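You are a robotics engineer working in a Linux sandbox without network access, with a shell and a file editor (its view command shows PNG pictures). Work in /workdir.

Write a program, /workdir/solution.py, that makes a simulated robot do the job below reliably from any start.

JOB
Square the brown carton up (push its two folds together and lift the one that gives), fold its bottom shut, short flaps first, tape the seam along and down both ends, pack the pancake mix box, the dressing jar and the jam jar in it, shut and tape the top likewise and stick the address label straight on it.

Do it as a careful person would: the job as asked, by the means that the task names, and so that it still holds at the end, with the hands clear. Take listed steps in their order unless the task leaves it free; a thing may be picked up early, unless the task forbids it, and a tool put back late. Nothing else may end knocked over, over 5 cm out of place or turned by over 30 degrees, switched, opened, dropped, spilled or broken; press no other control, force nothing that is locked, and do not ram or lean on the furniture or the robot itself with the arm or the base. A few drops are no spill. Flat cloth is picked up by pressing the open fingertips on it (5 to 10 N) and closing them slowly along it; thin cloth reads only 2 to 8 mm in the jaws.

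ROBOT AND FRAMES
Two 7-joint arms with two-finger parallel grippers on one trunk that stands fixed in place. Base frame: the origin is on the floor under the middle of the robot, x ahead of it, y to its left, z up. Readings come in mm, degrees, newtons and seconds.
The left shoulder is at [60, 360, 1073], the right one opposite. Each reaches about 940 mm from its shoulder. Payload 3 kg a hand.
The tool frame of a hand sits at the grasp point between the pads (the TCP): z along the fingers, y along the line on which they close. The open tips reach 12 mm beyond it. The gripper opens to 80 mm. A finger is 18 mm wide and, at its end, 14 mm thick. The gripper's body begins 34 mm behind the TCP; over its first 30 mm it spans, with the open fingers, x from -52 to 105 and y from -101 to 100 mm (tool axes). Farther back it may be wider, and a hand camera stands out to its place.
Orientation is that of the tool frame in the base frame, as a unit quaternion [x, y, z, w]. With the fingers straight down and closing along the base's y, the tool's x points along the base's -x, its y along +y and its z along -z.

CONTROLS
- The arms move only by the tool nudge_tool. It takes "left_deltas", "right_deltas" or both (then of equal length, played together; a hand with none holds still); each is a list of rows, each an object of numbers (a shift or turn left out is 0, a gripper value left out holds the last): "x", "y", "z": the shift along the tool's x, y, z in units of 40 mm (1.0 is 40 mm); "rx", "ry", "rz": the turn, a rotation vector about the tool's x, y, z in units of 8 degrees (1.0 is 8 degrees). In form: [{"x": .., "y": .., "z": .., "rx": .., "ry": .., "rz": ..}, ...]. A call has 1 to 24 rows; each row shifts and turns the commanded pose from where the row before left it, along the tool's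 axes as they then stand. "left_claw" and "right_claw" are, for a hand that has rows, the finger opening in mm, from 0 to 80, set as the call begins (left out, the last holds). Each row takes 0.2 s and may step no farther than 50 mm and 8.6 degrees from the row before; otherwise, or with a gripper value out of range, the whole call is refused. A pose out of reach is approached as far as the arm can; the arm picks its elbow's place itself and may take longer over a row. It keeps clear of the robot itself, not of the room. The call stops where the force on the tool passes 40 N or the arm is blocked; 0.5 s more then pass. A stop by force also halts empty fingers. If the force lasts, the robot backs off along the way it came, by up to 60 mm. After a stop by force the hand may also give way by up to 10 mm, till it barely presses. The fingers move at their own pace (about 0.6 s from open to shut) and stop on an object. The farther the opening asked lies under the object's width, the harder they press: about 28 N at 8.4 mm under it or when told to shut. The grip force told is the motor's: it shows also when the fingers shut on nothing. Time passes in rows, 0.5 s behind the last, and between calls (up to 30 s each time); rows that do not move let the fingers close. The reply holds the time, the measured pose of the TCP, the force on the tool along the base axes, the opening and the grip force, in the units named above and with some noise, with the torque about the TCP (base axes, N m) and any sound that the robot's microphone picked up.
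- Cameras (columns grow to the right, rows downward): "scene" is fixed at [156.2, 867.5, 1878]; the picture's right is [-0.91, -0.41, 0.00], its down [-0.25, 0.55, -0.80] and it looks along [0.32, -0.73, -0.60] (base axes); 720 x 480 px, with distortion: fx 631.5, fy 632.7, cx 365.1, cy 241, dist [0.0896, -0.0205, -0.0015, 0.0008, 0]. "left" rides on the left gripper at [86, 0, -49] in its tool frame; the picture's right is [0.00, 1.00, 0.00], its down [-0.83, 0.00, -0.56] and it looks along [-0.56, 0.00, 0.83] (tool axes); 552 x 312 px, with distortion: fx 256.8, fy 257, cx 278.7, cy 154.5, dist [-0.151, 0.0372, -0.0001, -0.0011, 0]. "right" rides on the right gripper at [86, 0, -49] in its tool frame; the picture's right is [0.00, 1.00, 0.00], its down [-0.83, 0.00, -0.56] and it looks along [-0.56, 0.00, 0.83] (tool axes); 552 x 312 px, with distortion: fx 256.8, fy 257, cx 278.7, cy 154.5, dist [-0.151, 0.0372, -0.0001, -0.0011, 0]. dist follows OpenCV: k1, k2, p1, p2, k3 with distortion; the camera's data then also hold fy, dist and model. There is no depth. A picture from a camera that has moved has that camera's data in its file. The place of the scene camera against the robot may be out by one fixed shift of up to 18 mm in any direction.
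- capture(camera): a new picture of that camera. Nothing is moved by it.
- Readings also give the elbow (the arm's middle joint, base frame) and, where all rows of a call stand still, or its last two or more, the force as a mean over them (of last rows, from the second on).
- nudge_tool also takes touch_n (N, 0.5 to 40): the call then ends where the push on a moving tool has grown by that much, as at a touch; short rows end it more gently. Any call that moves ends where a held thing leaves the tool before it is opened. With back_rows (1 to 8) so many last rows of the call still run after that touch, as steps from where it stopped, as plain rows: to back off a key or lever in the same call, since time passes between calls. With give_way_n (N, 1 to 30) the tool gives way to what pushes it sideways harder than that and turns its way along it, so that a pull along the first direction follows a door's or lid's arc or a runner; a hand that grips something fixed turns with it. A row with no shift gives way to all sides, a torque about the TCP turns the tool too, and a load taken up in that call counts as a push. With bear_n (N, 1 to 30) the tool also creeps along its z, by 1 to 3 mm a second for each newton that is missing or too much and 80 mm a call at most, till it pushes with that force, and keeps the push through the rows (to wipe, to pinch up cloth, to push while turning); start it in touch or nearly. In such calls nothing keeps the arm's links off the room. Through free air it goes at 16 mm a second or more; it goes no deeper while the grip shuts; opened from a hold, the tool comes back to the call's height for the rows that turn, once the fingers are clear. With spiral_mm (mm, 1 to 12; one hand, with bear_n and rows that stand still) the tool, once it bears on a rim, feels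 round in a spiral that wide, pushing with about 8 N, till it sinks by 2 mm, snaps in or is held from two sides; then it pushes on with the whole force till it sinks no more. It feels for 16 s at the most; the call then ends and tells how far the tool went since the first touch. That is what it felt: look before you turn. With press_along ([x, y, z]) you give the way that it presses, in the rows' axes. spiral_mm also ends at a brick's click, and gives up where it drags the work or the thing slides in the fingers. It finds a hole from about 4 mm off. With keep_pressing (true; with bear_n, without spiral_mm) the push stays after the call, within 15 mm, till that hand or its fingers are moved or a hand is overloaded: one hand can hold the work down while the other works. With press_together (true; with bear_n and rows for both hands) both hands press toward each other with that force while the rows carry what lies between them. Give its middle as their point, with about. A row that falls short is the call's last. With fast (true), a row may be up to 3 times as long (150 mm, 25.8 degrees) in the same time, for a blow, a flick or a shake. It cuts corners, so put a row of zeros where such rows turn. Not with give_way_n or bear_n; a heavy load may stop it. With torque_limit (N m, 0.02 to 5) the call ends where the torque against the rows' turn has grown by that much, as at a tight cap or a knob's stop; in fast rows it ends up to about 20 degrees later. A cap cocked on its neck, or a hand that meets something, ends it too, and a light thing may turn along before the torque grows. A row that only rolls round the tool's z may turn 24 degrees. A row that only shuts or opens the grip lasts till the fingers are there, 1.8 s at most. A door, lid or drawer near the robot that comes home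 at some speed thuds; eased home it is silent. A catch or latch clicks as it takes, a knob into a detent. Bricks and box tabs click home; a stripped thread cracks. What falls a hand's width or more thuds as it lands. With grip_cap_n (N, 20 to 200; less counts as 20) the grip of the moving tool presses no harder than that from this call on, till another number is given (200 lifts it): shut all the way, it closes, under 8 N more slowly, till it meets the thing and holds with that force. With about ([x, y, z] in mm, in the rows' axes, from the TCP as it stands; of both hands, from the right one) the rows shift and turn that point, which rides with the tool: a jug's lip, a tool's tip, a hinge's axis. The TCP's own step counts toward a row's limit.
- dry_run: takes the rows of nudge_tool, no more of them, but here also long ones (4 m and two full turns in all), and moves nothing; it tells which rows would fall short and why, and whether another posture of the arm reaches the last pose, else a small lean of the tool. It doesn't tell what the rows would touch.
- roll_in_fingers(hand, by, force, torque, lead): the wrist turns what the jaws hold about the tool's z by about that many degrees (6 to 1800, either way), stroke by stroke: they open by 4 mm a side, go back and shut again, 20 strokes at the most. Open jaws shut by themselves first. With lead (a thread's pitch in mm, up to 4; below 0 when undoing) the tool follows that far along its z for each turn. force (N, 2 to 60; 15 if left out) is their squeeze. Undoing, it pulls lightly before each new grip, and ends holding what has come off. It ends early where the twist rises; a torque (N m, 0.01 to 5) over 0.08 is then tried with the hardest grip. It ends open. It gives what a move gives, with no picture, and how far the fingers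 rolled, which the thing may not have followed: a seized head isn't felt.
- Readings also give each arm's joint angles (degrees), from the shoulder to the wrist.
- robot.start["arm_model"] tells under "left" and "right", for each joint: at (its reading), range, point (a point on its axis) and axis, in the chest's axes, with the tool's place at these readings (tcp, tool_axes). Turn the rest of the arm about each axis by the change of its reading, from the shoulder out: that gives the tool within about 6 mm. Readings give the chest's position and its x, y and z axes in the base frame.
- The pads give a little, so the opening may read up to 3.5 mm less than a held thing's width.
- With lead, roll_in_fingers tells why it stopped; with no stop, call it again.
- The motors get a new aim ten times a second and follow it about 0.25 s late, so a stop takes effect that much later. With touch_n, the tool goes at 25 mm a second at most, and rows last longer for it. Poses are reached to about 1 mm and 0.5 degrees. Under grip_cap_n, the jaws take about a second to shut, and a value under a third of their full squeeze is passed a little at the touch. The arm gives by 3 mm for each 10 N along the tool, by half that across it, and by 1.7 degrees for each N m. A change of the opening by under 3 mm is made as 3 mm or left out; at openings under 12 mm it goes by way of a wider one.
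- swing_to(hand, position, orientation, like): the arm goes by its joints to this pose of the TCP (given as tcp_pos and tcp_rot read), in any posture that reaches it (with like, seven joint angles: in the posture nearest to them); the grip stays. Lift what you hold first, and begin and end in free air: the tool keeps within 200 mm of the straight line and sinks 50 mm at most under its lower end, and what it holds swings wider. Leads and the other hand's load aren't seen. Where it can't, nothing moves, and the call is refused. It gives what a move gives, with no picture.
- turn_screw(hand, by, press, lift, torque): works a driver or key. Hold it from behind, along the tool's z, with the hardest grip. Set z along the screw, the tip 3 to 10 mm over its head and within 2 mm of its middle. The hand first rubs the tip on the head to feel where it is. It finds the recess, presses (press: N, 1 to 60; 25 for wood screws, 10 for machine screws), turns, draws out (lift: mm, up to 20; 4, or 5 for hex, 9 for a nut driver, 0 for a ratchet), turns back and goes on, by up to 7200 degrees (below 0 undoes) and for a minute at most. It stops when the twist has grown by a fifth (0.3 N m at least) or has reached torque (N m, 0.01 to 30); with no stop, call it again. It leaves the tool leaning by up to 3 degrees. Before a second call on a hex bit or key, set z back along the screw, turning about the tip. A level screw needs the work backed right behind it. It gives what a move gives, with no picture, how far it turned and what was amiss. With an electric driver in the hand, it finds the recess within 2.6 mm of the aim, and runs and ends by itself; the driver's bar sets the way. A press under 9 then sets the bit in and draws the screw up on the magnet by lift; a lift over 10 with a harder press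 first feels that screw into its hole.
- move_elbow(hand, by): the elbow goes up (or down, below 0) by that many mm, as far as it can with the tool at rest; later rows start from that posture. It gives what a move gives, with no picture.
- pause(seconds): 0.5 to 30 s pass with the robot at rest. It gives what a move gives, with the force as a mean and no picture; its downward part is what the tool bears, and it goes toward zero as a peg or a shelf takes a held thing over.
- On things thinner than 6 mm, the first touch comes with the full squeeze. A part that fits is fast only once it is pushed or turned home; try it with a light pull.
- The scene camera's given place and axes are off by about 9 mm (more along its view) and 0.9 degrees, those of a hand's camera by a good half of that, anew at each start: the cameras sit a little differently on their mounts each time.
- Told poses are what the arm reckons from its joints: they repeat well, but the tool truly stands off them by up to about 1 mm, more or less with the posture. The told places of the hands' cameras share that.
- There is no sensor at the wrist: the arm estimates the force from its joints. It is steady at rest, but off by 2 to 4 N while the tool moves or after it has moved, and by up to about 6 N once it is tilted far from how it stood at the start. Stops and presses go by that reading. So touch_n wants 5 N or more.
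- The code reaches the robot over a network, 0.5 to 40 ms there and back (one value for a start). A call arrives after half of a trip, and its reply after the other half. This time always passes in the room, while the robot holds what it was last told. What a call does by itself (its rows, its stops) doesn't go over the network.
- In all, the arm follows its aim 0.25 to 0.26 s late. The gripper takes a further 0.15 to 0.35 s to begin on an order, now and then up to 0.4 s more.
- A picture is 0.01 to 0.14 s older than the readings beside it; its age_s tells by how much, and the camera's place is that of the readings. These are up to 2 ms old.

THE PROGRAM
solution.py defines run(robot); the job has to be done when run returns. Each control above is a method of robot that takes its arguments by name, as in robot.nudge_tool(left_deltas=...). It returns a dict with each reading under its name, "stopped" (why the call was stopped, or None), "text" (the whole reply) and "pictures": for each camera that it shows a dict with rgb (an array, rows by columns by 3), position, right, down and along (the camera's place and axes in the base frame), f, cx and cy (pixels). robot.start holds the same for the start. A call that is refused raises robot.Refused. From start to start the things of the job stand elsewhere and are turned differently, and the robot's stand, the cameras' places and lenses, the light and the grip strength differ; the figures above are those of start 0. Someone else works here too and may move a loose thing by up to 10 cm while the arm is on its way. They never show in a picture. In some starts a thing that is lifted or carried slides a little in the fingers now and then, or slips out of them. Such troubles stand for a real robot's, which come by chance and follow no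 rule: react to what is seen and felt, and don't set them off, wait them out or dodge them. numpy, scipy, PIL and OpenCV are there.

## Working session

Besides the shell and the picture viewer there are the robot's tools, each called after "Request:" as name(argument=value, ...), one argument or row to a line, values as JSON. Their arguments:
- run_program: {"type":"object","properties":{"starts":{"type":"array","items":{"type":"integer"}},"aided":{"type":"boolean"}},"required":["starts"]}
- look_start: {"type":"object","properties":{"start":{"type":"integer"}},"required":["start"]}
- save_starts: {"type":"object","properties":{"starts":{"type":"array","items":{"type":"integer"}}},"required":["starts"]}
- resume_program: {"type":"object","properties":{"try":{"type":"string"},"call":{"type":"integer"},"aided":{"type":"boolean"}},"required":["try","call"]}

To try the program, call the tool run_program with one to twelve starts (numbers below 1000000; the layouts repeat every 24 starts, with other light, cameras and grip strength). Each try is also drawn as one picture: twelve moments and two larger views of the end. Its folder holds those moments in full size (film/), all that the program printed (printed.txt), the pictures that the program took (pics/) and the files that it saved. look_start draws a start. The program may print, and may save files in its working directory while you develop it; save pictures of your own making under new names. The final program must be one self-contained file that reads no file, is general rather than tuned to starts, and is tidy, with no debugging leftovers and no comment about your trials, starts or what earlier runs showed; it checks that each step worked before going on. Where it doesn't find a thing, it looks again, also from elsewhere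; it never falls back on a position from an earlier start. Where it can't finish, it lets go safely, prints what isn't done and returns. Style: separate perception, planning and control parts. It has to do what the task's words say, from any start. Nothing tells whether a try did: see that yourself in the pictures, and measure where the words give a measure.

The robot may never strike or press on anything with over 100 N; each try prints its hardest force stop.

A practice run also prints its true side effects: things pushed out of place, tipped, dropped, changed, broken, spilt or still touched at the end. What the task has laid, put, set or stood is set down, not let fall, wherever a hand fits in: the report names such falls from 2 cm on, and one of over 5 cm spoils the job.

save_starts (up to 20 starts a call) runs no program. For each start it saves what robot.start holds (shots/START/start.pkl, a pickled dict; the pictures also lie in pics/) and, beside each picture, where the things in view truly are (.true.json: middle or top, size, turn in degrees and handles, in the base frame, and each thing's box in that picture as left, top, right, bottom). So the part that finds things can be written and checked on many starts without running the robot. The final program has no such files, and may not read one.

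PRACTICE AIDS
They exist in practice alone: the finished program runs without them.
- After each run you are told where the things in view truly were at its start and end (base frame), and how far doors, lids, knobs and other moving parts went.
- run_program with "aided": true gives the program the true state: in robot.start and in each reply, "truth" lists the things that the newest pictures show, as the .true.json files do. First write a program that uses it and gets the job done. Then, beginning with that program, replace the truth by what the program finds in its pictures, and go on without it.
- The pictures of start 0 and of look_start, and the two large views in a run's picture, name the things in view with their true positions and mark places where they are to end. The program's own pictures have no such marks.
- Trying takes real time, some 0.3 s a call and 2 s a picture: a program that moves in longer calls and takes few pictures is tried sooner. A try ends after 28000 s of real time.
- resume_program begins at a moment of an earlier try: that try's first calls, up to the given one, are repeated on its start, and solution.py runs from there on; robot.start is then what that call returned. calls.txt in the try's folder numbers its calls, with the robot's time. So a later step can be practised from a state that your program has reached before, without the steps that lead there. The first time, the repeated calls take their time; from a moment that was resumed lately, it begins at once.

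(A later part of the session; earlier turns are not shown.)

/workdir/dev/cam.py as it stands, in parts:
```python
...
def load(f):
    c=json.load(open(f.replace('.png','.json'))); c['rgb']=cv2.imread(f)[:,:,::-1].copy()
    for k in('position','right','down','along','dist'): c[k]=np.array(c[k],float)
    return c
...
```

```bash
cd /workdir; ls; ls runs | tail -5; cat dev/base.py
```

```text
__pycache__
dev
pics
runs
shots
solution.py
start0
tmp
024_start11
025_start11
026_start11
027_start11
028_start11
import math, time, json
import numpy as np
import cv2
from scipy.spatial.transform import Rotation as Rot
np.set_printoptions(precision=1, suppress=True, linewidth=200)
A = lambda *v: np.array(v, float)
def unit(v):
    v = np.asarray(v, float)
    return v / np.linalg.norm(v)

def frame(z, y=None, x=None):
    z = unit(z)
    if y is not None:
        y = np.asarray(y, float); y = unit(y - z * (y @ z)); x = np.cross(y, z)
    else:
        x = np.asarray(x, float); x = unit(x - z * (x @ z)); y = np.cross(z, x)
    return np.column_stack([x, y, z])
def rot(axis, deg): return Rot.from_rotvec(unit(axis) * math.radians(deg)).as_matrix()
DOWN = frame([0, 0, -1], y=[0, 1, 0])
CAM_POS = np.array([86., 0, -49])
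CAM_R = frame([-0.5638, 0, 0.8259], x=[0, 1, 0])
H = ('left', 'right')

class Bot:
    def __init__(s, robot):
        s.r = robot; s.ang = -1
        s.last = dict(robot.start)
        s.T = {t['name']: t for t in robot.start.get('truth', [])}
        s.cmd = {h: s.pose(h) for h in H}
    def pose(s, h):
        return np.array(s.last[h + '_tcp_pos'], float), Rot.from_quat(s.last[h + '_tcp_rot']).as_matrix()
    def F(s, h): return np.array(s.last[h + '_contact_force'])
    def take(s, rep):
        s.last.update(rep)
        for t in rep.get('truth', []):
            s.T[t['name']] = t
            if t['name'].endswith('wall'): s.ang = 180 - t['now'] if 'back' in t['name'] else t['now']
        if 'truth' in rep: s.seen = {t['name'] for t in rep['truth']}
        return rep
    def rows(s, p0, R0, path):
        out = []
        for p, R in path:
            d = R0.T @ (p - p0) / 40
            w = Rot.from_matrix(R0.T @ R).as_rotvec(degrees=True) / 8
            out.append(dict(x=d[0], y=d[1], z=d[2], rx=w[0], ry=w[1], rz=w[2]))
            p0, R0 = p, R
        return [{k: float(v) for k, v in r.items()} for r in out]
    def go(s, step=45, turn=8, claw={}, opts={}, **way):
        """way: hand=[(p,R),...] equal lengths"""
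        cur = {h: s.cmd[h] for h in way}; paths = {h: [] for h in way}; start = dict(cur)
        for k in range(len(next(iter(way.values())))):
            n = 1; seg = {}
            for h in way:
                p0, R0 = cur[h]; p1, R1 = way[h][k]
                p1 = p0 if p1 is None else np.asarray(p1, float); R1 = R0 if R1 is None else R1
                w = Rot.from_matrix(R0.T @ R1).as_rotvec()
                n = max(n, math.ceil(np.linalg.norm(p1 - p0) / step), math.ceil(np.degrees(np.linalg.norm(w)) / turn))
                seg[h] = p0, R0, p1, w; cur[h] = p1, R1
            for h, (p0, R0, p1, w) in seg.items():
                paths[h] += [(p0 + (p1 - p0) * i / n, R0 @ Rot.from_rotvec(w * i / n).as_matrix()) for i in range(1, n + 1)]
        N = len(paths[h])
        for i in range(0, N, 24):
            a = {h + '_deltas': s.rows(*(s.cmd[h] if i == 0 else paths[h][i - 1]), paths[h][i:i + 24]) for h in way}
            a.update({h + '_claw': v for h, v in claw.items()})
            rep = s.take(s.r.nudge_tool(**a, **opts))
            if rep['stopped']: print('stopped', rep['stopped'][:400]); break
        for h in way:
            s.cmd[h] = s.pose(h) if rep['stopped'] or 'bear_n' in opts or np.linalg.norm(s.pose(h)[0] - cur[h][0]) > 14 else cur[h]
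        s.err = {h: s.pose(h)[0] - cur[h][0] for h in way}
        for h in way:
            if np.linalg.norm(s.err[h]) > 14 and not rep['stopped']: print('  miss', h, s.err[h], s.last[h + '_joint angles'])
        snd = [l for l in rep['text'].split('\n') if not l.startswith(('left', 'right', 'chest', 'clock', 'stop'))]
        if snd: print('  TEXT', snd)
        return rep
    def move(s, h, p, R=None, claw=None, step=45, turn=8, **kw):
        return s.go(step, turn, {} if claw is None else {h: claw}, kw, **{h: [(p, R)]})
    def grip(s, h, w, **kw):
        return s.take(s.r.nudge_tool(**{h + '_deltas': [{}], h + '_claw': w}, **kw))
    def swing(s, h, p, R, **kw):
        rep = s.take(s.r.swing_to(hand=h, position=[float(v) for v in p], orientation=[float(v) for v in Rot.from_matrix(R).as_quat()], **kw))
        s.cmd[h] = s.pose(h); return rep
    def cap(s, c='scene'): return s.take(s.r.capture(camera=c))
    def look(s, h, eye, at, right):
        R = frame(np.asarray(at, float) - eye, x=right) @ CAM_R.T
        s.move(h, np.asarray(eye, float) - R @ CAM_POS, R)
        return s.cap(h)
    def st(s, tag='', cam=None):
        if cam: s.cap(cam)
        print(tag, 't%.0f' % s.last['clock'], *[f"{h[0].upper()} {s.pose(h)[0]} F{s.F(h)} w{s.last[h+'_width']}" for h in H])
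        if cam:
            c = s.T.get('brown carton', {})
            print('     ', c.get('centre'), c.get('yaw'), c.get('tilt'), '' if 'brown carton' in s.seen else 'OLD', 'ang%.1f' % s.ang, ' '.join(''.join(w[0] for w in n.split()[2:]) + '%.1f' % t['now'] for n, t in sorted(s.T.items()) if 'flap' in n and abs(t['now']) > 1 and n in s.seen))

def gun(b):
    t = b.T['red tape gun']; a = math.radians(t['yaw'])
    print('gun', t['centre'], t['yaw'], t['tilt'])
    return np.array(t['centre']), A(math.cos(a), math.sin(a), 0), A(-math.sin(a), math.cos(a), 0)
def gunpose(c, pitch, pull, up=A(0, 0, 1), sx=-1):
    a = math.radians(pitch); pull = unit(pull)
    u = -(math.cos(a) * pull + math.sin(a) * up); v = -math.sin(a) * pull + math.cos(a) * up
    return np.asarray(c, float) - 183.5 * u + 32 * v, frame(-np.cross(u, v), x=sx * u)
def sync(b):
    b.take(b.r.pause(seconds=0.5)); b.cmd = {h: b.pose(h) for h in H}
def parts(b):
    print('      ', ' '.join(''.join(w[0] for w in n.split()[2:]) + '=%.1f' % t['now'] for n, t in sorted(b.T.items()) if 'now' in t and n in b.seen))
Z = A(0, 0, 1)
def lean(inw, deg):
    a = math.radians(deg)
    return frame(inw * math.sin(a) - Z * math.cos(a), x=inw * math.cos(a) + Z * math.sin(a))
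up = lambda pr, d: (pr[0] + Z * d, pr[1])
def show(b, tag, cam='scene'):
    b.cap(cam); t = b.T['brown carton']
    print(tag, 't%.0f' % b.last['clock'], *[f"{h[0].upper()} {b.pose(h)[0]} F{b.F(h)} w{b.last[h+'_width']}" for h in H])
    print('     ', t['centre'], t['yaw'], t['tilt'], '' if 'brown carton' in b.seen else 'OLD', ' '.join(''.join(w[0] for w in n.split()[2:]) + '=%.0f' % t['now'] for n, t in sorted(b.T.items()) if 'now' in t and n in b.seen and abs(t['now']) > 0.5))

def rodr(a, t):
    K = np.array([[0, -a[2], a[1]], [a[2], 0, -a[0]], [-a[1], a[0], 0]])
    return np.eye(3) + math.sin(t) * K + (1 - math.cos(t)) * K @ K
def rotvec(R): return cv2.Rodrigues(R)[0].ravel()
def between(a, b, step=40, turn=10):
    w = rotvec(a[1].T @ b[1]); n = max(1, math.ceil(np.linalg.norm(b[0] - a[0]) / step), math.ceil(math.degrees(np.linalg.norm(w)) / turn))
    return [(a[0] + (b[0] - a[0]) * i / n, a[1] @ cv2.Rodrigues(w * i / n)[0]) for i in range(1, n + 1)]
class Arm:
    def __init__(s, m, side):
        ch = A(0, 0, 1073); s.side = side
        s.at = np.array(m['at']); s.rng = np.array(m['range']); s.pt = np.array(m['point']) + ch
        s.ax = np.array(m['axis']); s.ax /= np.linalg.norm(s.ax, axis=1)[:, None]
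        s.tcp = np.array(m['tcp']) + ch; s.R = np.array(m['tool_axes']).T
        s.mid = s.rng.mean(1); s.half = (s.rng[:, 1] - s.rng[:, 0]) / 2
    def fk(s, q):
        R = np.eye(3); t = np.zeros(3); P = []; X = []
        for i in range(7):
            a = R @ s.ax[i]; p = R @ s.pt[i] + t; P.append(p); X.append(a)
            Q = cv2.Rodrigues(a * math.radians(q[i] - s.at[i]))[0]; R = Q @ R; t = Q @ (t - p) + p
        return R @ s.tcp + t, R @ s.R, np.array(P), np.array(X)
    def ik(s, p, R, q, it=40):
        q = np.array(q, float)
        for k in range(it):
            x, Q, P, X = s.fk(q); e = np.r_[(p - x) / 300, rotvec(R @ Q.T)]
            if np.linalg.norm(e) < 2e-3 and k > 1: return q, True
            J = np.vstack([np.cross(X, x - P).T / 300, X.T]); Ji = J.T @ np.linalg.inv(J @ J.T + 1e-3 * np.eye(6))
            dq = np.degrees(Ji @ e) - (np.eye(7) - Ji @ J) @ (0.1 * s.half * ((q - s.mid) / s.half) ** 7)
            q = np.clip(q + dq * min(1, 15 / max(1e-9, np.abs(dq).max())), s.rng[:, 0] + 1, s.rng[:, 1] - 1)
        return q, False
    def margin(s, q): return min((q - s.rng[:, 0]).min(), (s.rng[:, 1] - q).min())
    def track(s, q, poses):
        cur = s.fk(q)[:2]; m = s.margin(q); out = [q]
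        for nxt in poses:
            for p, R in between(cur, nxt):
                q2, ok = s.ik(p, R, q, 15)
                if not ok or np.abs(q2 - q).max() > 45: return None, -1
                q = q2; m = min(m, s.margin(q))
            cur = nxt; out.append(q)
        return out, m
    def plan(s, poses, q0=None, n=14):
        rs = np.random.RandomState(0); found = []; best = None; p, R = poses[0]
        az = math.degrees(math.atan2(p[1] - 360 * s.side, p[0] - 60))
        for k in range(n):
            seed = q0 if k == 0 and q0 is not None else A(-az + rs.uniform(-30, 30), 40, rs.uniform(-50, 50), 100, rs.uniform(-130, 130), 50, rs.uniform(-190, 100))
            q, ok = s.ik(p, R, seed, 60)
            if not ok or any(np.abs(q - f).max() < 25 for f in found): continue
            found.append(q); qs, m = s.track(q, poses[1:])
            if qs is None: continue
            low = min(s.fk(x)[2][3][2] for x in qs)
            score = min(m, 25) + min(0, low - 1100) / 10 - (0 if q0 is None else np.abs(q - q0).max() / 30)
            if best is None or score > best[0]: best = score, q, m
        return best
def arms(b):
    if not hasattr(b, 'arm'):
        b.arm = {h: Arm(MODEL[h], 1 if h == 'left' else -1) for h in H}
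    return b.arm
def enter(b, h, poses, safe=1080, claw=None):
    """bring hand h to poses[0] in a posture from which all poses can be followed"""
    arm = arms(b)[h]; q = np.array(b.last[h + '_joint angles']); p, R = poses[0]; p0, R0 = b.cmd[h]
    poses = [(np.asarray(p, float), R) for p, R in poses]; p, R = poses[0]
    qs, m = arm.track(q, poses)
    if m > 10:
        b.move(h, p, R, claw=claw); return
    hi = (A(p[0], p[1], max(p[2], safe)), R)
    best = arm.plan([hi] + poses, q)
    print('  plan', h, best and (best[1].round(), round(best[2])))
    b.move(h, A(p0[0], p0[1], max(p0[2], safe)), claw=claw)
    b.swing(h, *hi, like=[float(v) for v in best[1]])
    print('  swung', b.last[h + '_joint angles'])
    b.move(h, p, R)
MODEL = {'left': {'at': [-27.05, -19.69, 0.47, 145.13, 0.22, 54.57, -26.7], 'range': [[-164.0, 164.0], [-99.0, 99.0], [-164.0, 164.0], [6.0, 174.0], [-164.0, 164.0], [-33.0, 179.0], [-209.0, 119.0]], 'point': [[60.0, 360.0, 0.0], [60.0, 360.0, 0.0], [-34.8, 311.6, 297.5], [34.7, 346.3, 325.3], [357.0, 508.2, 169.8], [357.0, 508.2, 169.8], [435.5, 547.8, 62.8]], 'axis': [[0.0, 0.0, -1.0], [-0.4548, 0.8906, 0.0], [0.3, 0.1532, -0.9415], [-0.4479, 0.8941, 0.0028], [-0.7277, -0.3663, 0.5799], [-0.4499, 0.8931, -0.0003], [0.0002, 0.0004, 1.0]], 'tcp': [435.5, 547.7, -37.2], 'tool_axes': [[-1.0, -0.0006, 0.0002], [-0.0006, 1.0, -0.0004], [-0.0002, -0.0004, -1.0]]}, 'right': {'at': [-2.8, -31.12, -0.53, 146.27, -0.31, 64.83, -3.13], 'range': [[-164.0, 164.0], [-99.0, 99.0], [-164.0, 164.0], [6.0, 174.0], [-164.0, 164.0], [-33.0, 179.0], [-209.0, 119.0]], 'point': [[60.0, -360.0, 0.0], [60.0, -360.0, 0.0], [-103.1, -352.0, 270.5], [-32.6, -356.2, 313.2], [349.4, -377.5, 224.6], [349.4, -377.5, 224.6], [437.3, -382.3, 117.7]], 'axis': [[0.0, 0.0, 1.0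], [0.0488, 0.9988, 0.0], [-0.5163, 0.0252, 0.8561], [0.0567, 0.9984, 0.0048], [0.9038, -0.0493, -0.425], [0.0544, 0.9985, -0.0001], [0.0004, -0.0001, -1.0]], 'tcp': [437.4, -382.3, 17.7], 'tool_axes': [[-1.0, -0.0002, -0.0004], [-0.0002, 1.0, -0.0001], [0.0004, -0.0001, -1.0]]}}
```

```bash
cd /workdir; cat tmp/mk.sh tmp/p.sh tmp/fl.py tmp/sq.py; sed -n '/^def run/,$p' solution.py; python3 -c "
import json
d=json.load(open('shots/11/pics/000_scene.true.json')) if __import__('os').path.exists('shots/11/pics/000_scene.true.json') else None
print(json.dumps(d)[:5000])"; ls shots/11 shots/11/pics
```

```text
#!/bin/bash
# usage: tmp/mk.sh <<EOF (run function)
cat /workdir/dev/base.py - > /workdir/solution.py
python -m py_compile /workdir/solution.py
#!/bin/bash
d=$(ls -d /workdir/runs/* | tail -1); echo $d; grep -v '^ *$' $d/printed.txt | cut -c1-${2:-200} | head -${1:-20}; tail -1 $d/calls.txt
a0 = math.radians(-22); R0 = rot(Z, 90) @ rot([0, 1, 0], 90) @ frame([math.cos(a0), math.sin(a0), 0], y=[0, 0, -1]); p0 = A(659.7, -220.5, 983)
hl = A(660, -222, 918); hr = A(660, -372, 917.5)
p1 = A(725, -373.8, 982); R1 = frame([0, 0, -1], x=[1, 0, 0])
def pose(a, r=0):
    Q = rot([1, 0, 0], -a)
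    return hl + Q @ (p0 - hl + Z * r), Q @ R0
def poser(a, r=0):
    Q = rot([1, 0, 0], a)
    return hr + Q @ (p1 - hr + Z * r), Q @ R1
def tipon(hinge, inw, a, r, R, half=14):
    """vertical closed tip on the outer face of a flap folded by a"""
    f = math.radians(a); n = -inw * math.cos(f) + Z * math.sin(f); d = inw * math.sin(f) + Z * math.cos(f)
    if a <= 90: return hinge + d * r + n * 3.5 - inw * half + Z * 12, R
    return hinge + d * (r - 2 * half) + n * 3.5 + inw * half + Z * 12, R
def edge(hinge, inw, a, R, press, back=0):
    f = math.radians(a); n = -inw * math.cos(f) + Z * math.sin(f); d = inw * math.sin(f) + Z * math.cos(f)
    return hinge + d * 76 + n * (3.5 if a > 0 else 1.75) + Z * (12 - press) - inw * back, R
c = A(635, -227, 743.5); e = A(0, 1, 0)
def left(phi, th, shift, push):
    R = lean(-e, th); f = math.radians(phi)
    up = R @ A(9, 0, 12); low = R @ A(-9, 0, 12)
    z = 741.5 - low[2]; h = z + up[2] - 743.5
    s = 0 if h < 3.5 * math.cos(f) else h / math.tan(f) - 3.5 / math.sin(f)
    s = min(s, 3)
    p = c + e * (105 - shift - s - push) - up; p[2] = z
    return p, R
def right(phi, shift, d, lift=0):
    R = lean(e, 10); f = math.radians(phi)
    return c - e * (105 + shift) + (150 - d) * (-e * math.cos(f) + Z * math.sin(f)) - R @ A(9, 0, 12) + Z * lift, R
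def run(robot):
    b = Bot(robot); sync(b)
    b.go(left=[pose(30, 60), (A(550, 0, 1100), None)], right=[poser(30, 60), up(poser(30, 60), 30)]); show(b, 'free')
    R = frame([0, 0, -1], x=[0, -1, 0])
    for hinge, inw in [(A(761, -282, 913), A(-1, 0, 0)), (A(551, -282, 913), A(1, 0, 0))]:
        first = edge(hinge, inw, 0, R, 0, 6)
        b.move('right', up(b.cmd['right'], 1040 - b.cmd['right'][0][2])[0], claw=0)
        enter(b, 'right', [up(first, 30), first], claw=0)
        b.move('right', *up(first, 4), step=10); b.move('right', *up(first, -5), step=2); show(b, 'press')
        cur = 0
        for a in [15, 30, 60, 90]:
            b.go(step=5, right=[edge(hinge, inw, x, R, np.interp(x, [0, 20, 45, 90], [5, 5.5, 3.5, 2.5]), 6) for x in np.linspace(cur, a, 5)[1:]]); cur = a; show(b, 'fold %d' % a)
        b.go(step=8, right=[edge(hinge, inw, x, R, 0, 6) for x in (80, 70, 60, 50, 40)]); show(b, 'rest')
        cur = 45
        for a in [90, 110, 125, 135, 100, 80, 60]:
            b.go(step=5, right=[up(tipon(hinge, inw, x, 50 if x <= 90 else 50 + (x - 90) * 0.5, R), -4 if a > cur else 0) for x in np.linspace(cur, a, 5)[1:]]); cur = a; show(b, 'fold %d' % a)
{"time_s": 0.0, "things": [{"name": "brown carton", "centre": [707.0, -255.0, 742.0], "size": [210.0, 101.0, 4.0], "yaw": -90.0, "tilt": 0, "foot_top_z": [740.0, 743.0]}, {"name": "pancake mix box", "centre": [578.0, 11.0, 761.0], "size": [105.0, 54.0, 42.0], "yaw": 94.0, "tilt": 0, "foot_top_z": [740.0, 782.0]}, {"name": "brown carton inside", "top": [662.0, -255.0, 818.0], "size": [198.0, 138.0], "yaw": -90.0}, {"name": "dressing jar", "centre": [779.0, -50.0, 772.0], "size": [50.0, 50.0, 65.0], "yaw": 37.0, "tilt": 0, "foot_top_z": [740.0, 805.0], "box": [289, 193, 315, 229]}, {"name": "jam jar", "centre":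 [723.0, 80.0, 772.0], "size": [50.0, 50.0, 65.0], "yaw": -146.0, "tilt": 0, "foot_top_z": [740.0, 805.0], "box": [233, 180, 261, 215]}, {"name": "address label", "centre": [687.0, -615.0, 815.0], "size": [76.0, 114.0, 0.0], "yaw": -90.0, "tilt": 0, "foot_top_z": [814.0, 816.0], "box": [444, 347, 540, 429]}, {"name": "brown carton back bottom flap", "centre": [618.0, -405.0, 751.0], "handles": [[588.0, -439.0, 751.0]], "moves": "turns", "axis": [0.0, -1.0, 0.0], "pivot": [656.0, -405.0, 751.0], "now": 0.0, "shut_open": [90.0, 0.0], "box": [301, 308, 418, 408]}, {"name": "brown carton right bottom flap", "centre": [622.0, -435.0, 744.0], "handles": [[592.0, -411.0, 744.0]], "moves": "turns", "axis": [0.0, 1.0, -0.03], "pivot": [660.0, -435.0, 744.0], "now": -0.0, "shut_open": [90.0, 0.0], "box": [385, 378, 418, 408]}, {"name": "brown carton front bottom flap", "centre": [618.0, -255.0, 742.0], "handles": [[588.0, -221.0, 742.0]], "moves": "turns", "axis": [0.0, 1.0, 0.0], "pivot": [656.0, -255.0, 742.0], "now": 0.0, "shut_open": [90.0, 0.0], "box": [253, 289, 333, 353]}, {"name": "brown carton left bottom flap", "centre": [622.0, -225.0, 748.0], "handles": [[592.0, -249.0, 749.0]], "moves": "turns", "axis": [0.0, -1.0, 0.03], "pivot": [660.0, -225.0, 748.0], "now": 0.0, "shut_open": [90.0, 0.0], "box": [255, 269, 334, 329]}, {"name": "brown carton back wall", "centre": [707.0, -405.0, 751.0], "moves": "turns", "axis": [-1.0, 0.0, 0.0], "pivot": [707.0, -510.0, 749.0], "now": 178.0, "shut_open": [90.0, 0.0], "box": [333, 281, 461, 380]}, {"name": "brown carton right wall", "centre": [707.0, -435.0, 744.0], "moves": "turns", "axis": [-1.0, 0.0, 0.0], "pivot": [707.0, -360.0, 743.0], "now": 2.0, "shut_open": [90.0, 0.0], "box": [421, 346, 460, 380]}, {"name": "brown carton left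 wall", "centre": [707.0, -225.0, 748.0], "moves": "turns", "axis": [-1.0, 0.0, 0.0], "pivot": [707.0, -300.0, 749.0], "now": 2.0, "shut_open": [90.0, 0.0], "box": [286, 247, 372, 307]}]}
shots/11:
pics
start.pkl

shots/11/pics:
000_left.json
000_left.png
000_left.true.json
000_right.json
000_right.png
000_right.true.json
000_scene.json
000_scene.png
000_scene.true.json
```

View /workdir/shots/11/pics/000_scene.png

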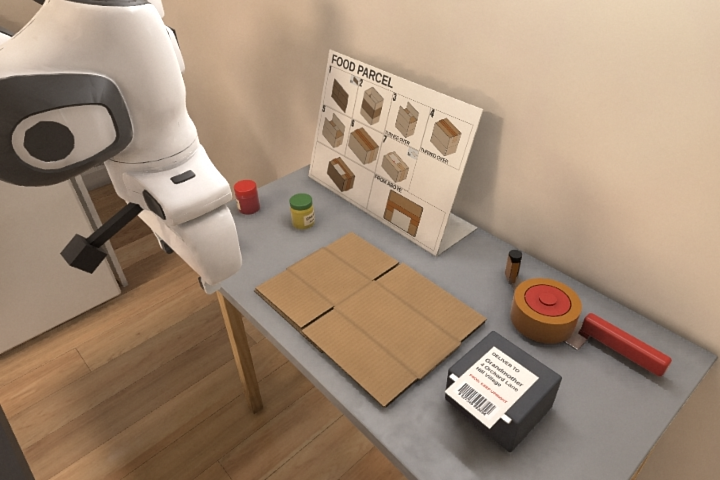

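```bash
cd /workdir; tmp/p.sh 60; ls runs/028_start11 runs/028_start11/film runs/028_start11/pics | head -70; for r in 018 019 022 024 026; do echo == $r; sed -n '/^def run/,$p' runs/${r}_start11/solution.py; done
```

```text
/workdir/runs/028_start11
free t159 L [ 551.1    1.3 1099.8] F[ 0.7 -1.5 -3.2] w49.6 R [ 725.2 -436.2 1053.5] F[-0.6  0.4  5.1] w49.4
      [652.0, -373.0, 866.0] 0.0 90  bbf=-30 bw=93 fbf=-30 lw=87 rw=87
press t166 L [ 551.     1.2 1100.2] F[-0.2 -1.6 -2.8] w49.6 R [ 768.8 -281.8 1001.4] F[-1.1  0.4 10.4] w0.0
      [652.0, -373.0, 866.0] 0.0 90  bbf=-30 btf=1 bw=93 fbf=-30 lw=87 rw=87
fold 15 t168 L [ 551.     1.1 1100.2] F[-0.4 -1.1 -2.8] w49.6 R [ 751.7 -281.6  998.6] F[1.6 0.  9.4] w0.0
      [652.0, -374.0, 866.0] 0.0 90  bbf=-30 bw=93 fbf=-30 ftf=1 lw=87 rbf=13 rw=87
fold 30 t169 L [ 551.     1.1 1100.2] F[-0.3 -1.4 -2.9] w49.6 R [ 732.3 -281.7  991.9] F[-0.8  0.   8.7] w0.0
      [652.0, -375.0, 866.0] 0.0 90  bbf=-30 bw=93 fbf=-30 ftf=2 lw=87 rbf=28 rw=87
fold 60 t171 L [ 551.1    1.2 1100.1] F[-0.3 -1.3 -2.5] w49.6 R [ 702.5 -281.6  963.4] F[-0.4  0.7  3.8] w0.0
      [653.0, -376.0, 866.0] 0.0 90  bbf=-30 btf=-1 bw=93 fbf=-30 ftf=2 lw=87 rbf=61 rw=87
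fold 90 t174 L [ 551.1    1.1 1100.1] F[-0.3 -1.3 -2.6] w49.6 R [ 691.2 -282.   926.3] F[ 1.  -0.3  3.2] w0.0
      [653.0, -376.0, 866.0] 0.0 90  bbf=-30 bw=92 fbf=-30 ftf=2 lw=88 rbf=91 rw=88
rest t176 L [ 551.2    1.  1100.1] F[-0.5 -1.2 -2.2] w49.6 R [ 720.1 -282.2  984.3] F[-1.1  1.3 -0.1] w0.0
      [654.0, -376.0, 866.0] 0.0 90  bbf=-30 bw=92 fbf=-30 ftf=1 lw=88 rbf=45 rw=88
fold 90 t180 L [ 551.2    1.1 1100.1] F[-0.4 -1.  -2.3] w49.6 R [ 724.7 -282.   925.5] F[1.6 0.5 4.7] w0.0
      [679.0, -376.0, 866.0] 0.0 90  bbf=-30 bw=92 fbf=-30 ftf=1 lw=88 rbf=92 rw=88
fold 110 t181 L [ 551.1    1.1 1100.1] F[-0.4 -1.4 -2.4] w49.6 R [ 715.9 -281.7  914.4] F[1.4 0.6 4.8] w0.0
      [669.0, -376.0, 866.0] 0.0 90  bbf=-29 btf=1 bw=93 fbf=-29 ftf=1 lw=87 rbf=104 rw=87
fold 125 t182 L [ 551.1    1.1 1100.1] F[-0.3 -1.3 -2.3] w49.6 R [ 712.5 -281.9  902.4] F[ 0.6 -0.3  4.5] w0.0
      [666.0, -377.0, 866.0] 0.0 90  bbf=-29 btf=1 bw=93 fbf=-29 ftf=1 lw=87 rbf=116 rw=87
fold 135 t184 L [ 551.2    1.1 1100.1] F[-0.3 -1.3 -2.4] w49.6 R [ 712.7 -282.1  892.8] F[-0.1 -1.3  5.5] w0.0
      [666.0, -377.0, 866.0] 0.0 90  bbf=-29 btf=1 bw=93 fbf=-29 ftf=1 lw=87 rbf=124 rw=87
fold 100 t186 L [ 551.2    1.1 1100.1] F[-0.4 -1.4 -2.4] w49.6 R [ 718.9 -282.4  923.9] F[ 0.1 -0.3  1.6] w0.0
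      [681.0, -377.0, 866.0] 0.0 90  bbf=-29 btf=1 bw=93 fbf=-29 ftf=1 lw=87 rbf=93 rw=87
fold 80 t187 L [ 551.1    1.1 1100.1] F[-0.4 -1.3 -2.5] w49.6 R [ 725.2 -282.3  937. ] F[-0.1  0.3  2.1] w0.0
      [687.0, -377.0, 866.0] 0.0 90  bbf=-29 btf=1 bw=93 fbf=-29 ftf=1 lw=87 rbf=83 rw=87
fold 60 t189 L [ 551.1    1.1 1100.1] F[-0.3 -1.1 -2.7] w49.6 R [ 733.  -282.2  952.3] F[0.4 2.1 1.2] w0.0
      [687.0, -377.0, 866.0] -1.0 90  bbf=-29 btf=1 bw=93 fbf=-29 ftf=1 lw=87 rbf=71 rw=87
press t194 L [ 551.2    1.1 1100.1] F[-0.4 -0.7 -2.2] w49.6 R [ 542.7 -282.7  995.6] F[1.1 1.  1.1] w0.0
      [687.0, -377.0, 866.0] -1.0 90  bbf=-29 btf=1 bw=93 fbf=-29 ftf=1 lw=87 rbf=66 rw=87
fold 15 t196 L [ 551.2    1.1 1100.1] F[-1.  -0.5 -2.2] w49.6 R [ 560.9 -282.8  993.1] F[1.  0.9 1. ] w0.0
      [687.0, -377.0, 866.0] -1.0 90  bbf=-29 btf=1 bw=93 fbf=-29 ftf=1 lw=87 rbf=66 rw=87
fold 30 t197 L [ 551.1    1.1 1100.1] F[ 0.1 -0.7 -2.7] w49.6 R [ 579.3 -282.4  987.5] F[-1.2  1.   1.1] w0.0
      [694.0, -377.0, 866.0] -1.0 90  bbf=-29 btf=1 bw=93 fbf=-29 ftf=1 lbf=2 lw=87 rbf=65 rw=87
fold 60 t199 L [ 551.2    1.1 1100.1] F[-0.1 -0.8 -1.8] w49.6 R [ 608.2 -282.1  961.8] F[0.6 0.  1.5] w0.0
      [736.0, -377.0, 866.0] -1.0 90  bbf=-29 btf=2 bw=94 fbf=-29 lbf=1 lw=86 rbf=65 rw=86
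stopped stopped in row 8 (right hand): the force on the tool passed its limit at 46 N (the readings are from after the stop); the commanded pose is now the measured one
fold 90 t202 L [ 550.9    1.1 1100.2] F[-0.7 -1.4 -2.2] w49.6 R [ 627.2 -282.8  952.9] F[ 1.3 -0.5  6.5] w1.4
      [750.0, -378.0, 867.0] -1.0 90  bbf=-29 btf=2 bw=94 fbf=-29 ftf=-1 lbf=7 lw=86 rbf=65 rw=86
rest t204 L [ 551.3    1.  1100. ] F[-1.3 -1.8 -3. ] w49.6 R [ 591.3 -282.   982.7] F[-1.  -0.6  1.9] w0.0
      [747.0, -377.0, 866.0] -1.0 90  bbf=-29 btf=2 bw=94 fbf=-29 ftf=-1 lbf=8 lw=86 rbf=65 rw=86
fold 90 t208 L [ 551.2    1.1 1100.1] F[-1.4 -2.  -3.3] w49.6 R [ 587.2 -281.9  924.4] F[-1.6 -0.8  5.1] w0.0
      [715.0, -375.0, 886.0] -1.0 91  bbf=-29 btf=2 bw=94 fbf=-29 ftf=-1 lbf=62 lw=86 rbf=65 rw=86
fold 110 t209 L [ 551.1    1.1 1100.1] F[-1.4 -2.  -3.3] w49.6 R [ 596.6 -281.9  914.4] F[-2.  0.  8.] w0.0
      [720.0, -375.0, 884.0] -1.0 91  bbf=-29 btf=2 bw=94 fbf=-29 ftf=-1 lbf=71 lw=86 rbf=65 rw=86
fold 125 t210 L [ 551.     1.2 1100.2] F[-1.3 -1.8 -3.5] w49.6 R [ 599.8 -281.5  903.7] F[-2.6  1.1 11.1] w0.0
      [723.0, -375.0, 882.0] -1.0 91  bbf=-29 btf=2 bw=94 fbf=-29 lbf=79 lw=86 rbf=65 rw=86
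fold 135 t212 L [ 550.3    1.3 1100.4] F[-1.3 -1.8 -3.6] w49.6 R [ 600.5 -281.4  903.4] F[-6.6  1.2 30.2] w0.0
      [724.0, -375.0, 882.0] -1.0 91  bbf=-29 btf=2 bw=94 fbf=-29 ftf=-1 lbf=78 lw=86 rbf=65 rw=86
fold 100 t214 L [ 550.9    1.  1100. ] F[-1.2 -2.  -3.9] w49.6 R [ 591.4 -281.7  922.7] F[-0.8  0.6  2.3] w0.0
      [724.0, -377.0, 881.0] -1.0 91  bbf=-29 btf=1 bw=94 fbf=-29 lbf=64 lw=86 rbf=65 rw=86
fold 80 t216 L [ 550.8    1.  1100. ] F[-0.7 -1.8 -3.7] w49.6 R [ 585.7 -281.7  935.6] F[-0.2  1.   1. ] w0.0
      [728.0, -377.0, 878.0] -1.0 90  bbf=-29 btf=1 bw=94 fbf=-29 lbf=49 lw=86 rbf=65 rw=86
fold 60 t217 L [ 550.9    0.9 1099.9] F[-0.6 -1.9 -3.5] w49.6 R [ 578.4 -282.5  950.9] F[-0.7  0.3  0.9] w0.0
      [746.0, -379.0, 866.0] -1.0 90  bbf=-29 btf=1 bw=94 fbf=-29 lbf=42 lw=86 rbf=65 rw=86
198 217.0 s capture
runs/028_start11:
calls.txt
film
film.png
pics
printed.txt
solution.py

runs/028_start11/film:
00_156s.png
01_166s.png
02_169s.png
03_176s.png
04_182s.png
05_186s.png
06_194s.png
07_197s.png
08_204s.png
09_210s.png
10_214s.png
11_217s.png

runs/028_start11/pics:
170_scene.json
170_scene.png
173_scene.json
173_scene.png
178_scene.json
178_scene.png
180_scene.json
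180_scene.png
182_scene.json
182_scene.png
184_scene.json
184_scene.png
186_scene.json
186_scene.png
188_scene.json
188_scene.png
190_scene.json
190_scene.png
192_scene.json
192_scene.png
194_scene.json
194_scene.png
196_scene.json
196_scene.png
198_scene.json
198_scene.png
200_scene.json
200_scene.png
202_scene.json
202_scene.png
207_scene.json
207_scene.png
209_scene.json
209_scene.png
211_scene.json
211_scene.png
213_scene.json
213_scene.png
215_scene.json
215_scene.png
217_scene.json
217_scene.png
219_scene.json
219_scene.png
221_scene.json
221_scene.png
223_scene.json
== 018
def run(robot):
    b = Bot(robot)
    b.go(claw=dict(left=30, right=30), left=[([600, 0, 1000], frame([0, 0, -1], x=[0, -1, 0]))], right=[([707, -330, 900], DOWN)])
    b.move('right', [707, -330, 790])
    b.move('right', [707, -330, 761], step=5)
    b.move('right', [625, -292, 761], step=3)
    b.move('right', [625, -292, 850]); b.st('up', 'right')
    t = b.T['brown carton']; c = np.array(t['centre']); a = math.radians(t['yaw']); e = -A(math.cos(a), math.sin(a), 0); c[2] = 743.5
    def left(phi, th, shift, push):
        R = lean(-e, th); f = math.radians(phi)
        up = R @ A(9, 0, 12); low = R @ A(-9, 0, 12)
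        z = 741.5 - low[2]; h = z + up[2] - 743.5
        s = 0 if h < 3.5 * math.cos(f) else h / math.tan(f) - 3.5 / math.sin(f)
        s = min(s, 3)
        p = c + e * (105 - shift - s - push) - up; p[2] = z
        return p, R
    def right(phi, shift, d, lift=0):
        R = lean(e, 10); f = math.radians(phi)
        return c - e * (105 + shift) + (150 - d) * (-e * math.cos(f) + Z * math.sin(f)) - R @ A(9, 0, 12) + Z * lift, R
    up = lambda pr, d: (pr[0] + Z * d, pr[1])
    L = left(2, 10, 0, -5); P = right(2, 0, -5)
    b.go(left=[up(L, 90)], right=[up(P, 90)])
    b.go(step=10, left=[up(L, 10)], right=[up(P, 10)])
    b.go(step=2, left=[L, left(2, 10, 0, 8), left(2, 10, 0, 8)], right=[P, right(2, 0, 8), right(6, 0, 8)]); b.st('in', 'scene')
    for phi, th, sh, d in [(15, 10, 0, 6), (30, 12, 8, 4), (45, 25, 30, 3), (60, 38, 60, 3), (70, 45, 80, 3), (78, 50, 100, 3)]:
        b.go(step=4, turn=2, left=[left(phi, th, sh, d)], right=[right(phi, sh, d)]); b.st('arc %d' % phi, 'scene')
    L = b.cmd['left']
    b.move('left', L[0] + e * 15 + Z * 8, step=3); b.st('left out', 'scene')
    b.move('left', L[0] + e * 120 + Z * 200); 
    for phi in [90, 100, 110, 118, 124, 115, 105, 95, 85]:
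        b.move('right', *right(phi, 100, 3), step=4); b.st('arc %d' % phi, 'scene')
    b.move('right', b.cmd['right'][0] - e * 20 + Z * 30); b.st('free', 'scene')
== 019
def run(robot):
    b = Bot(robot)
    b.cmd = dict(left=left(45, 25, 30, 3), right=right(45, 30, 3))
    for k in range(1, 13):
        f = k / 12
        phi, th, sh, d = 45 + 25 * f, 25 + 20 * f, 30 + 50 * f, 3
        b.go(step=4, turn=2, left=[left(phi, th, sh, d)], right=[right(phi, sh, d)]); b.st('arc %d' % phi); print(b.last['left_joint angles'], b.last['left_wrist_torque'], b.last['left_elbow'])
== 022
def run(robot):
    b = Bot(robot)
    b.cmd = dict(left=left(70, 45, 80, 3), right=right(70, 80, 3))
    for a in [(78, 6, 54, 110, 1, 1), (88, 7, 63, 140, 1, 1), (90, 7, 63, 140, 1, 4)]:
        b.go(step=4, turn=2, **both(*a)); b.st(str(a), 'scene')
    L = b.cmd['left']
    b.move('left', L[0] + e * 8 - Z * 5, step=2); b.st('left out', 'scene')
    b.move('left', L[0] + e * 20 - Z * 5, step=2); b.st('left out', 'scene')
    b.move('left', L[0] + e * 120 + Z * 250)
    for phi, d in [(100, 3), (115, 2), (130, 1), (145, 0), (160, 0), (170, 0), (175, 0), (160, 0), (145, 0), (130, 0), (115, 0), (100, 0), (90, 0), (80, 0)]:
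        b.move('right', *right(phi, 140, d), step=4); b.st('arc %d' % phi, 'scene')
    b.move('right', b.cmd['right'][0] - e * 20 + Z * 30); b.st('free', 'scene')
== 024
def run(robot):
    b = Bot(robot); sync(b)
    b.move('right', [650, -600, 1100], DOWN)
    a = math.radians(-22); R = frame([math.cos(a), math.sin(a), 0], y=[0, 0, -1])
    p = A(519, -362, 895)
    flip = [(A(*pos), rot(Z, yaw) @ rot([0, 1, 0], a) @ R) for a, yaw, pos in [(5, 0, [519, -362, 940]), (30, 10, [530, -350, 1020]), (60, 35, [570, -320, 1060]), (90, 65, [640, -250, 1050]), (90, 90, [660, -220, 1030]), (90, 90, [660, -220, 1000]), (90, 90, [660, -220, 990]), (90, 90, [660, -220, 983])]]
    enter(b, 'left', [(p + [-45, 0, 0], R), (p, R)] + flip, claw=30)
    b.move('left', p, R, step=8); b.grip('left', 0); show(b, 'grip')
    for f in flip:
        b.move('left', *f, step=15, turn=4); show(b, '')
    print(b.last['left_joint angles'])
== 026
def run(robot):
    b = Bot(robot); sync(b)
    p0, R0 = b.cmd['left']; hl = A(660, -222, 918); hr = A(660, -372, 917.5)
    p1 = A(725, -373.8, 982); R1 = frame([0, 0, -1], x=[1, 0, 0])
    def pose(a, r=0):
        Q = rot([1, 0, 0], -a)
        return hl + Q @ (p0 - hl + Z * r), Q @ R0
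    def poser(a, r=0):
        Q = rot([1, 0, 0], a)
        return hr + Q @ (p1 - hr + Z * r), Q @ R1
    enter(b, 'right', [poser(0, 50), poser(0), poser(30), poser(70)], claw=30)
    b.move('right', *poser(0), step=8); b.grip('right', 0); show(b, 'grip'); print(b.last['left_wrist_torque'], b.last['right_wrist_torque'])
    cur = 0
    for a in [5, 10, 15, 20, 30, 45, 60]:
        xs = np.linspace(cur, a, 4)[1:]
        b.go(step=8, turn=4, left=[pose(x) for x in xs], right=[poser(x) for x in xs]); b.take(robot.pause(seconds=0.6)); show(b, 'bend %d' % a); print(b.last['left_wrist_torque'], b.last['right_wrist_torque']); cur = a
    for a in [55, 50, 45, 40, 35, 30]:
        xs = np.linspace(cur, a, 3)[1:]
        b.go(step=8, turn=4, left=[pose(x) for x in xs], right=[poser(x) for x in xs]); b.take(robot.pause(seconds=0.6)); print('back', a, b.last['left_wrist_torque'], b.last['right_wrist_torque']); cur = a
    b.go(claw=dict(left=50, right=50), left=[pose(cur)], right=[poser(cur)]); b.take(robot.pause(seconds=1)); show(b, 'open'); print(b.last['left_wrist_torque'], b.last['right_wrist_torque'], b.last['left_joint angles'], b.last['left_elbow'])
```

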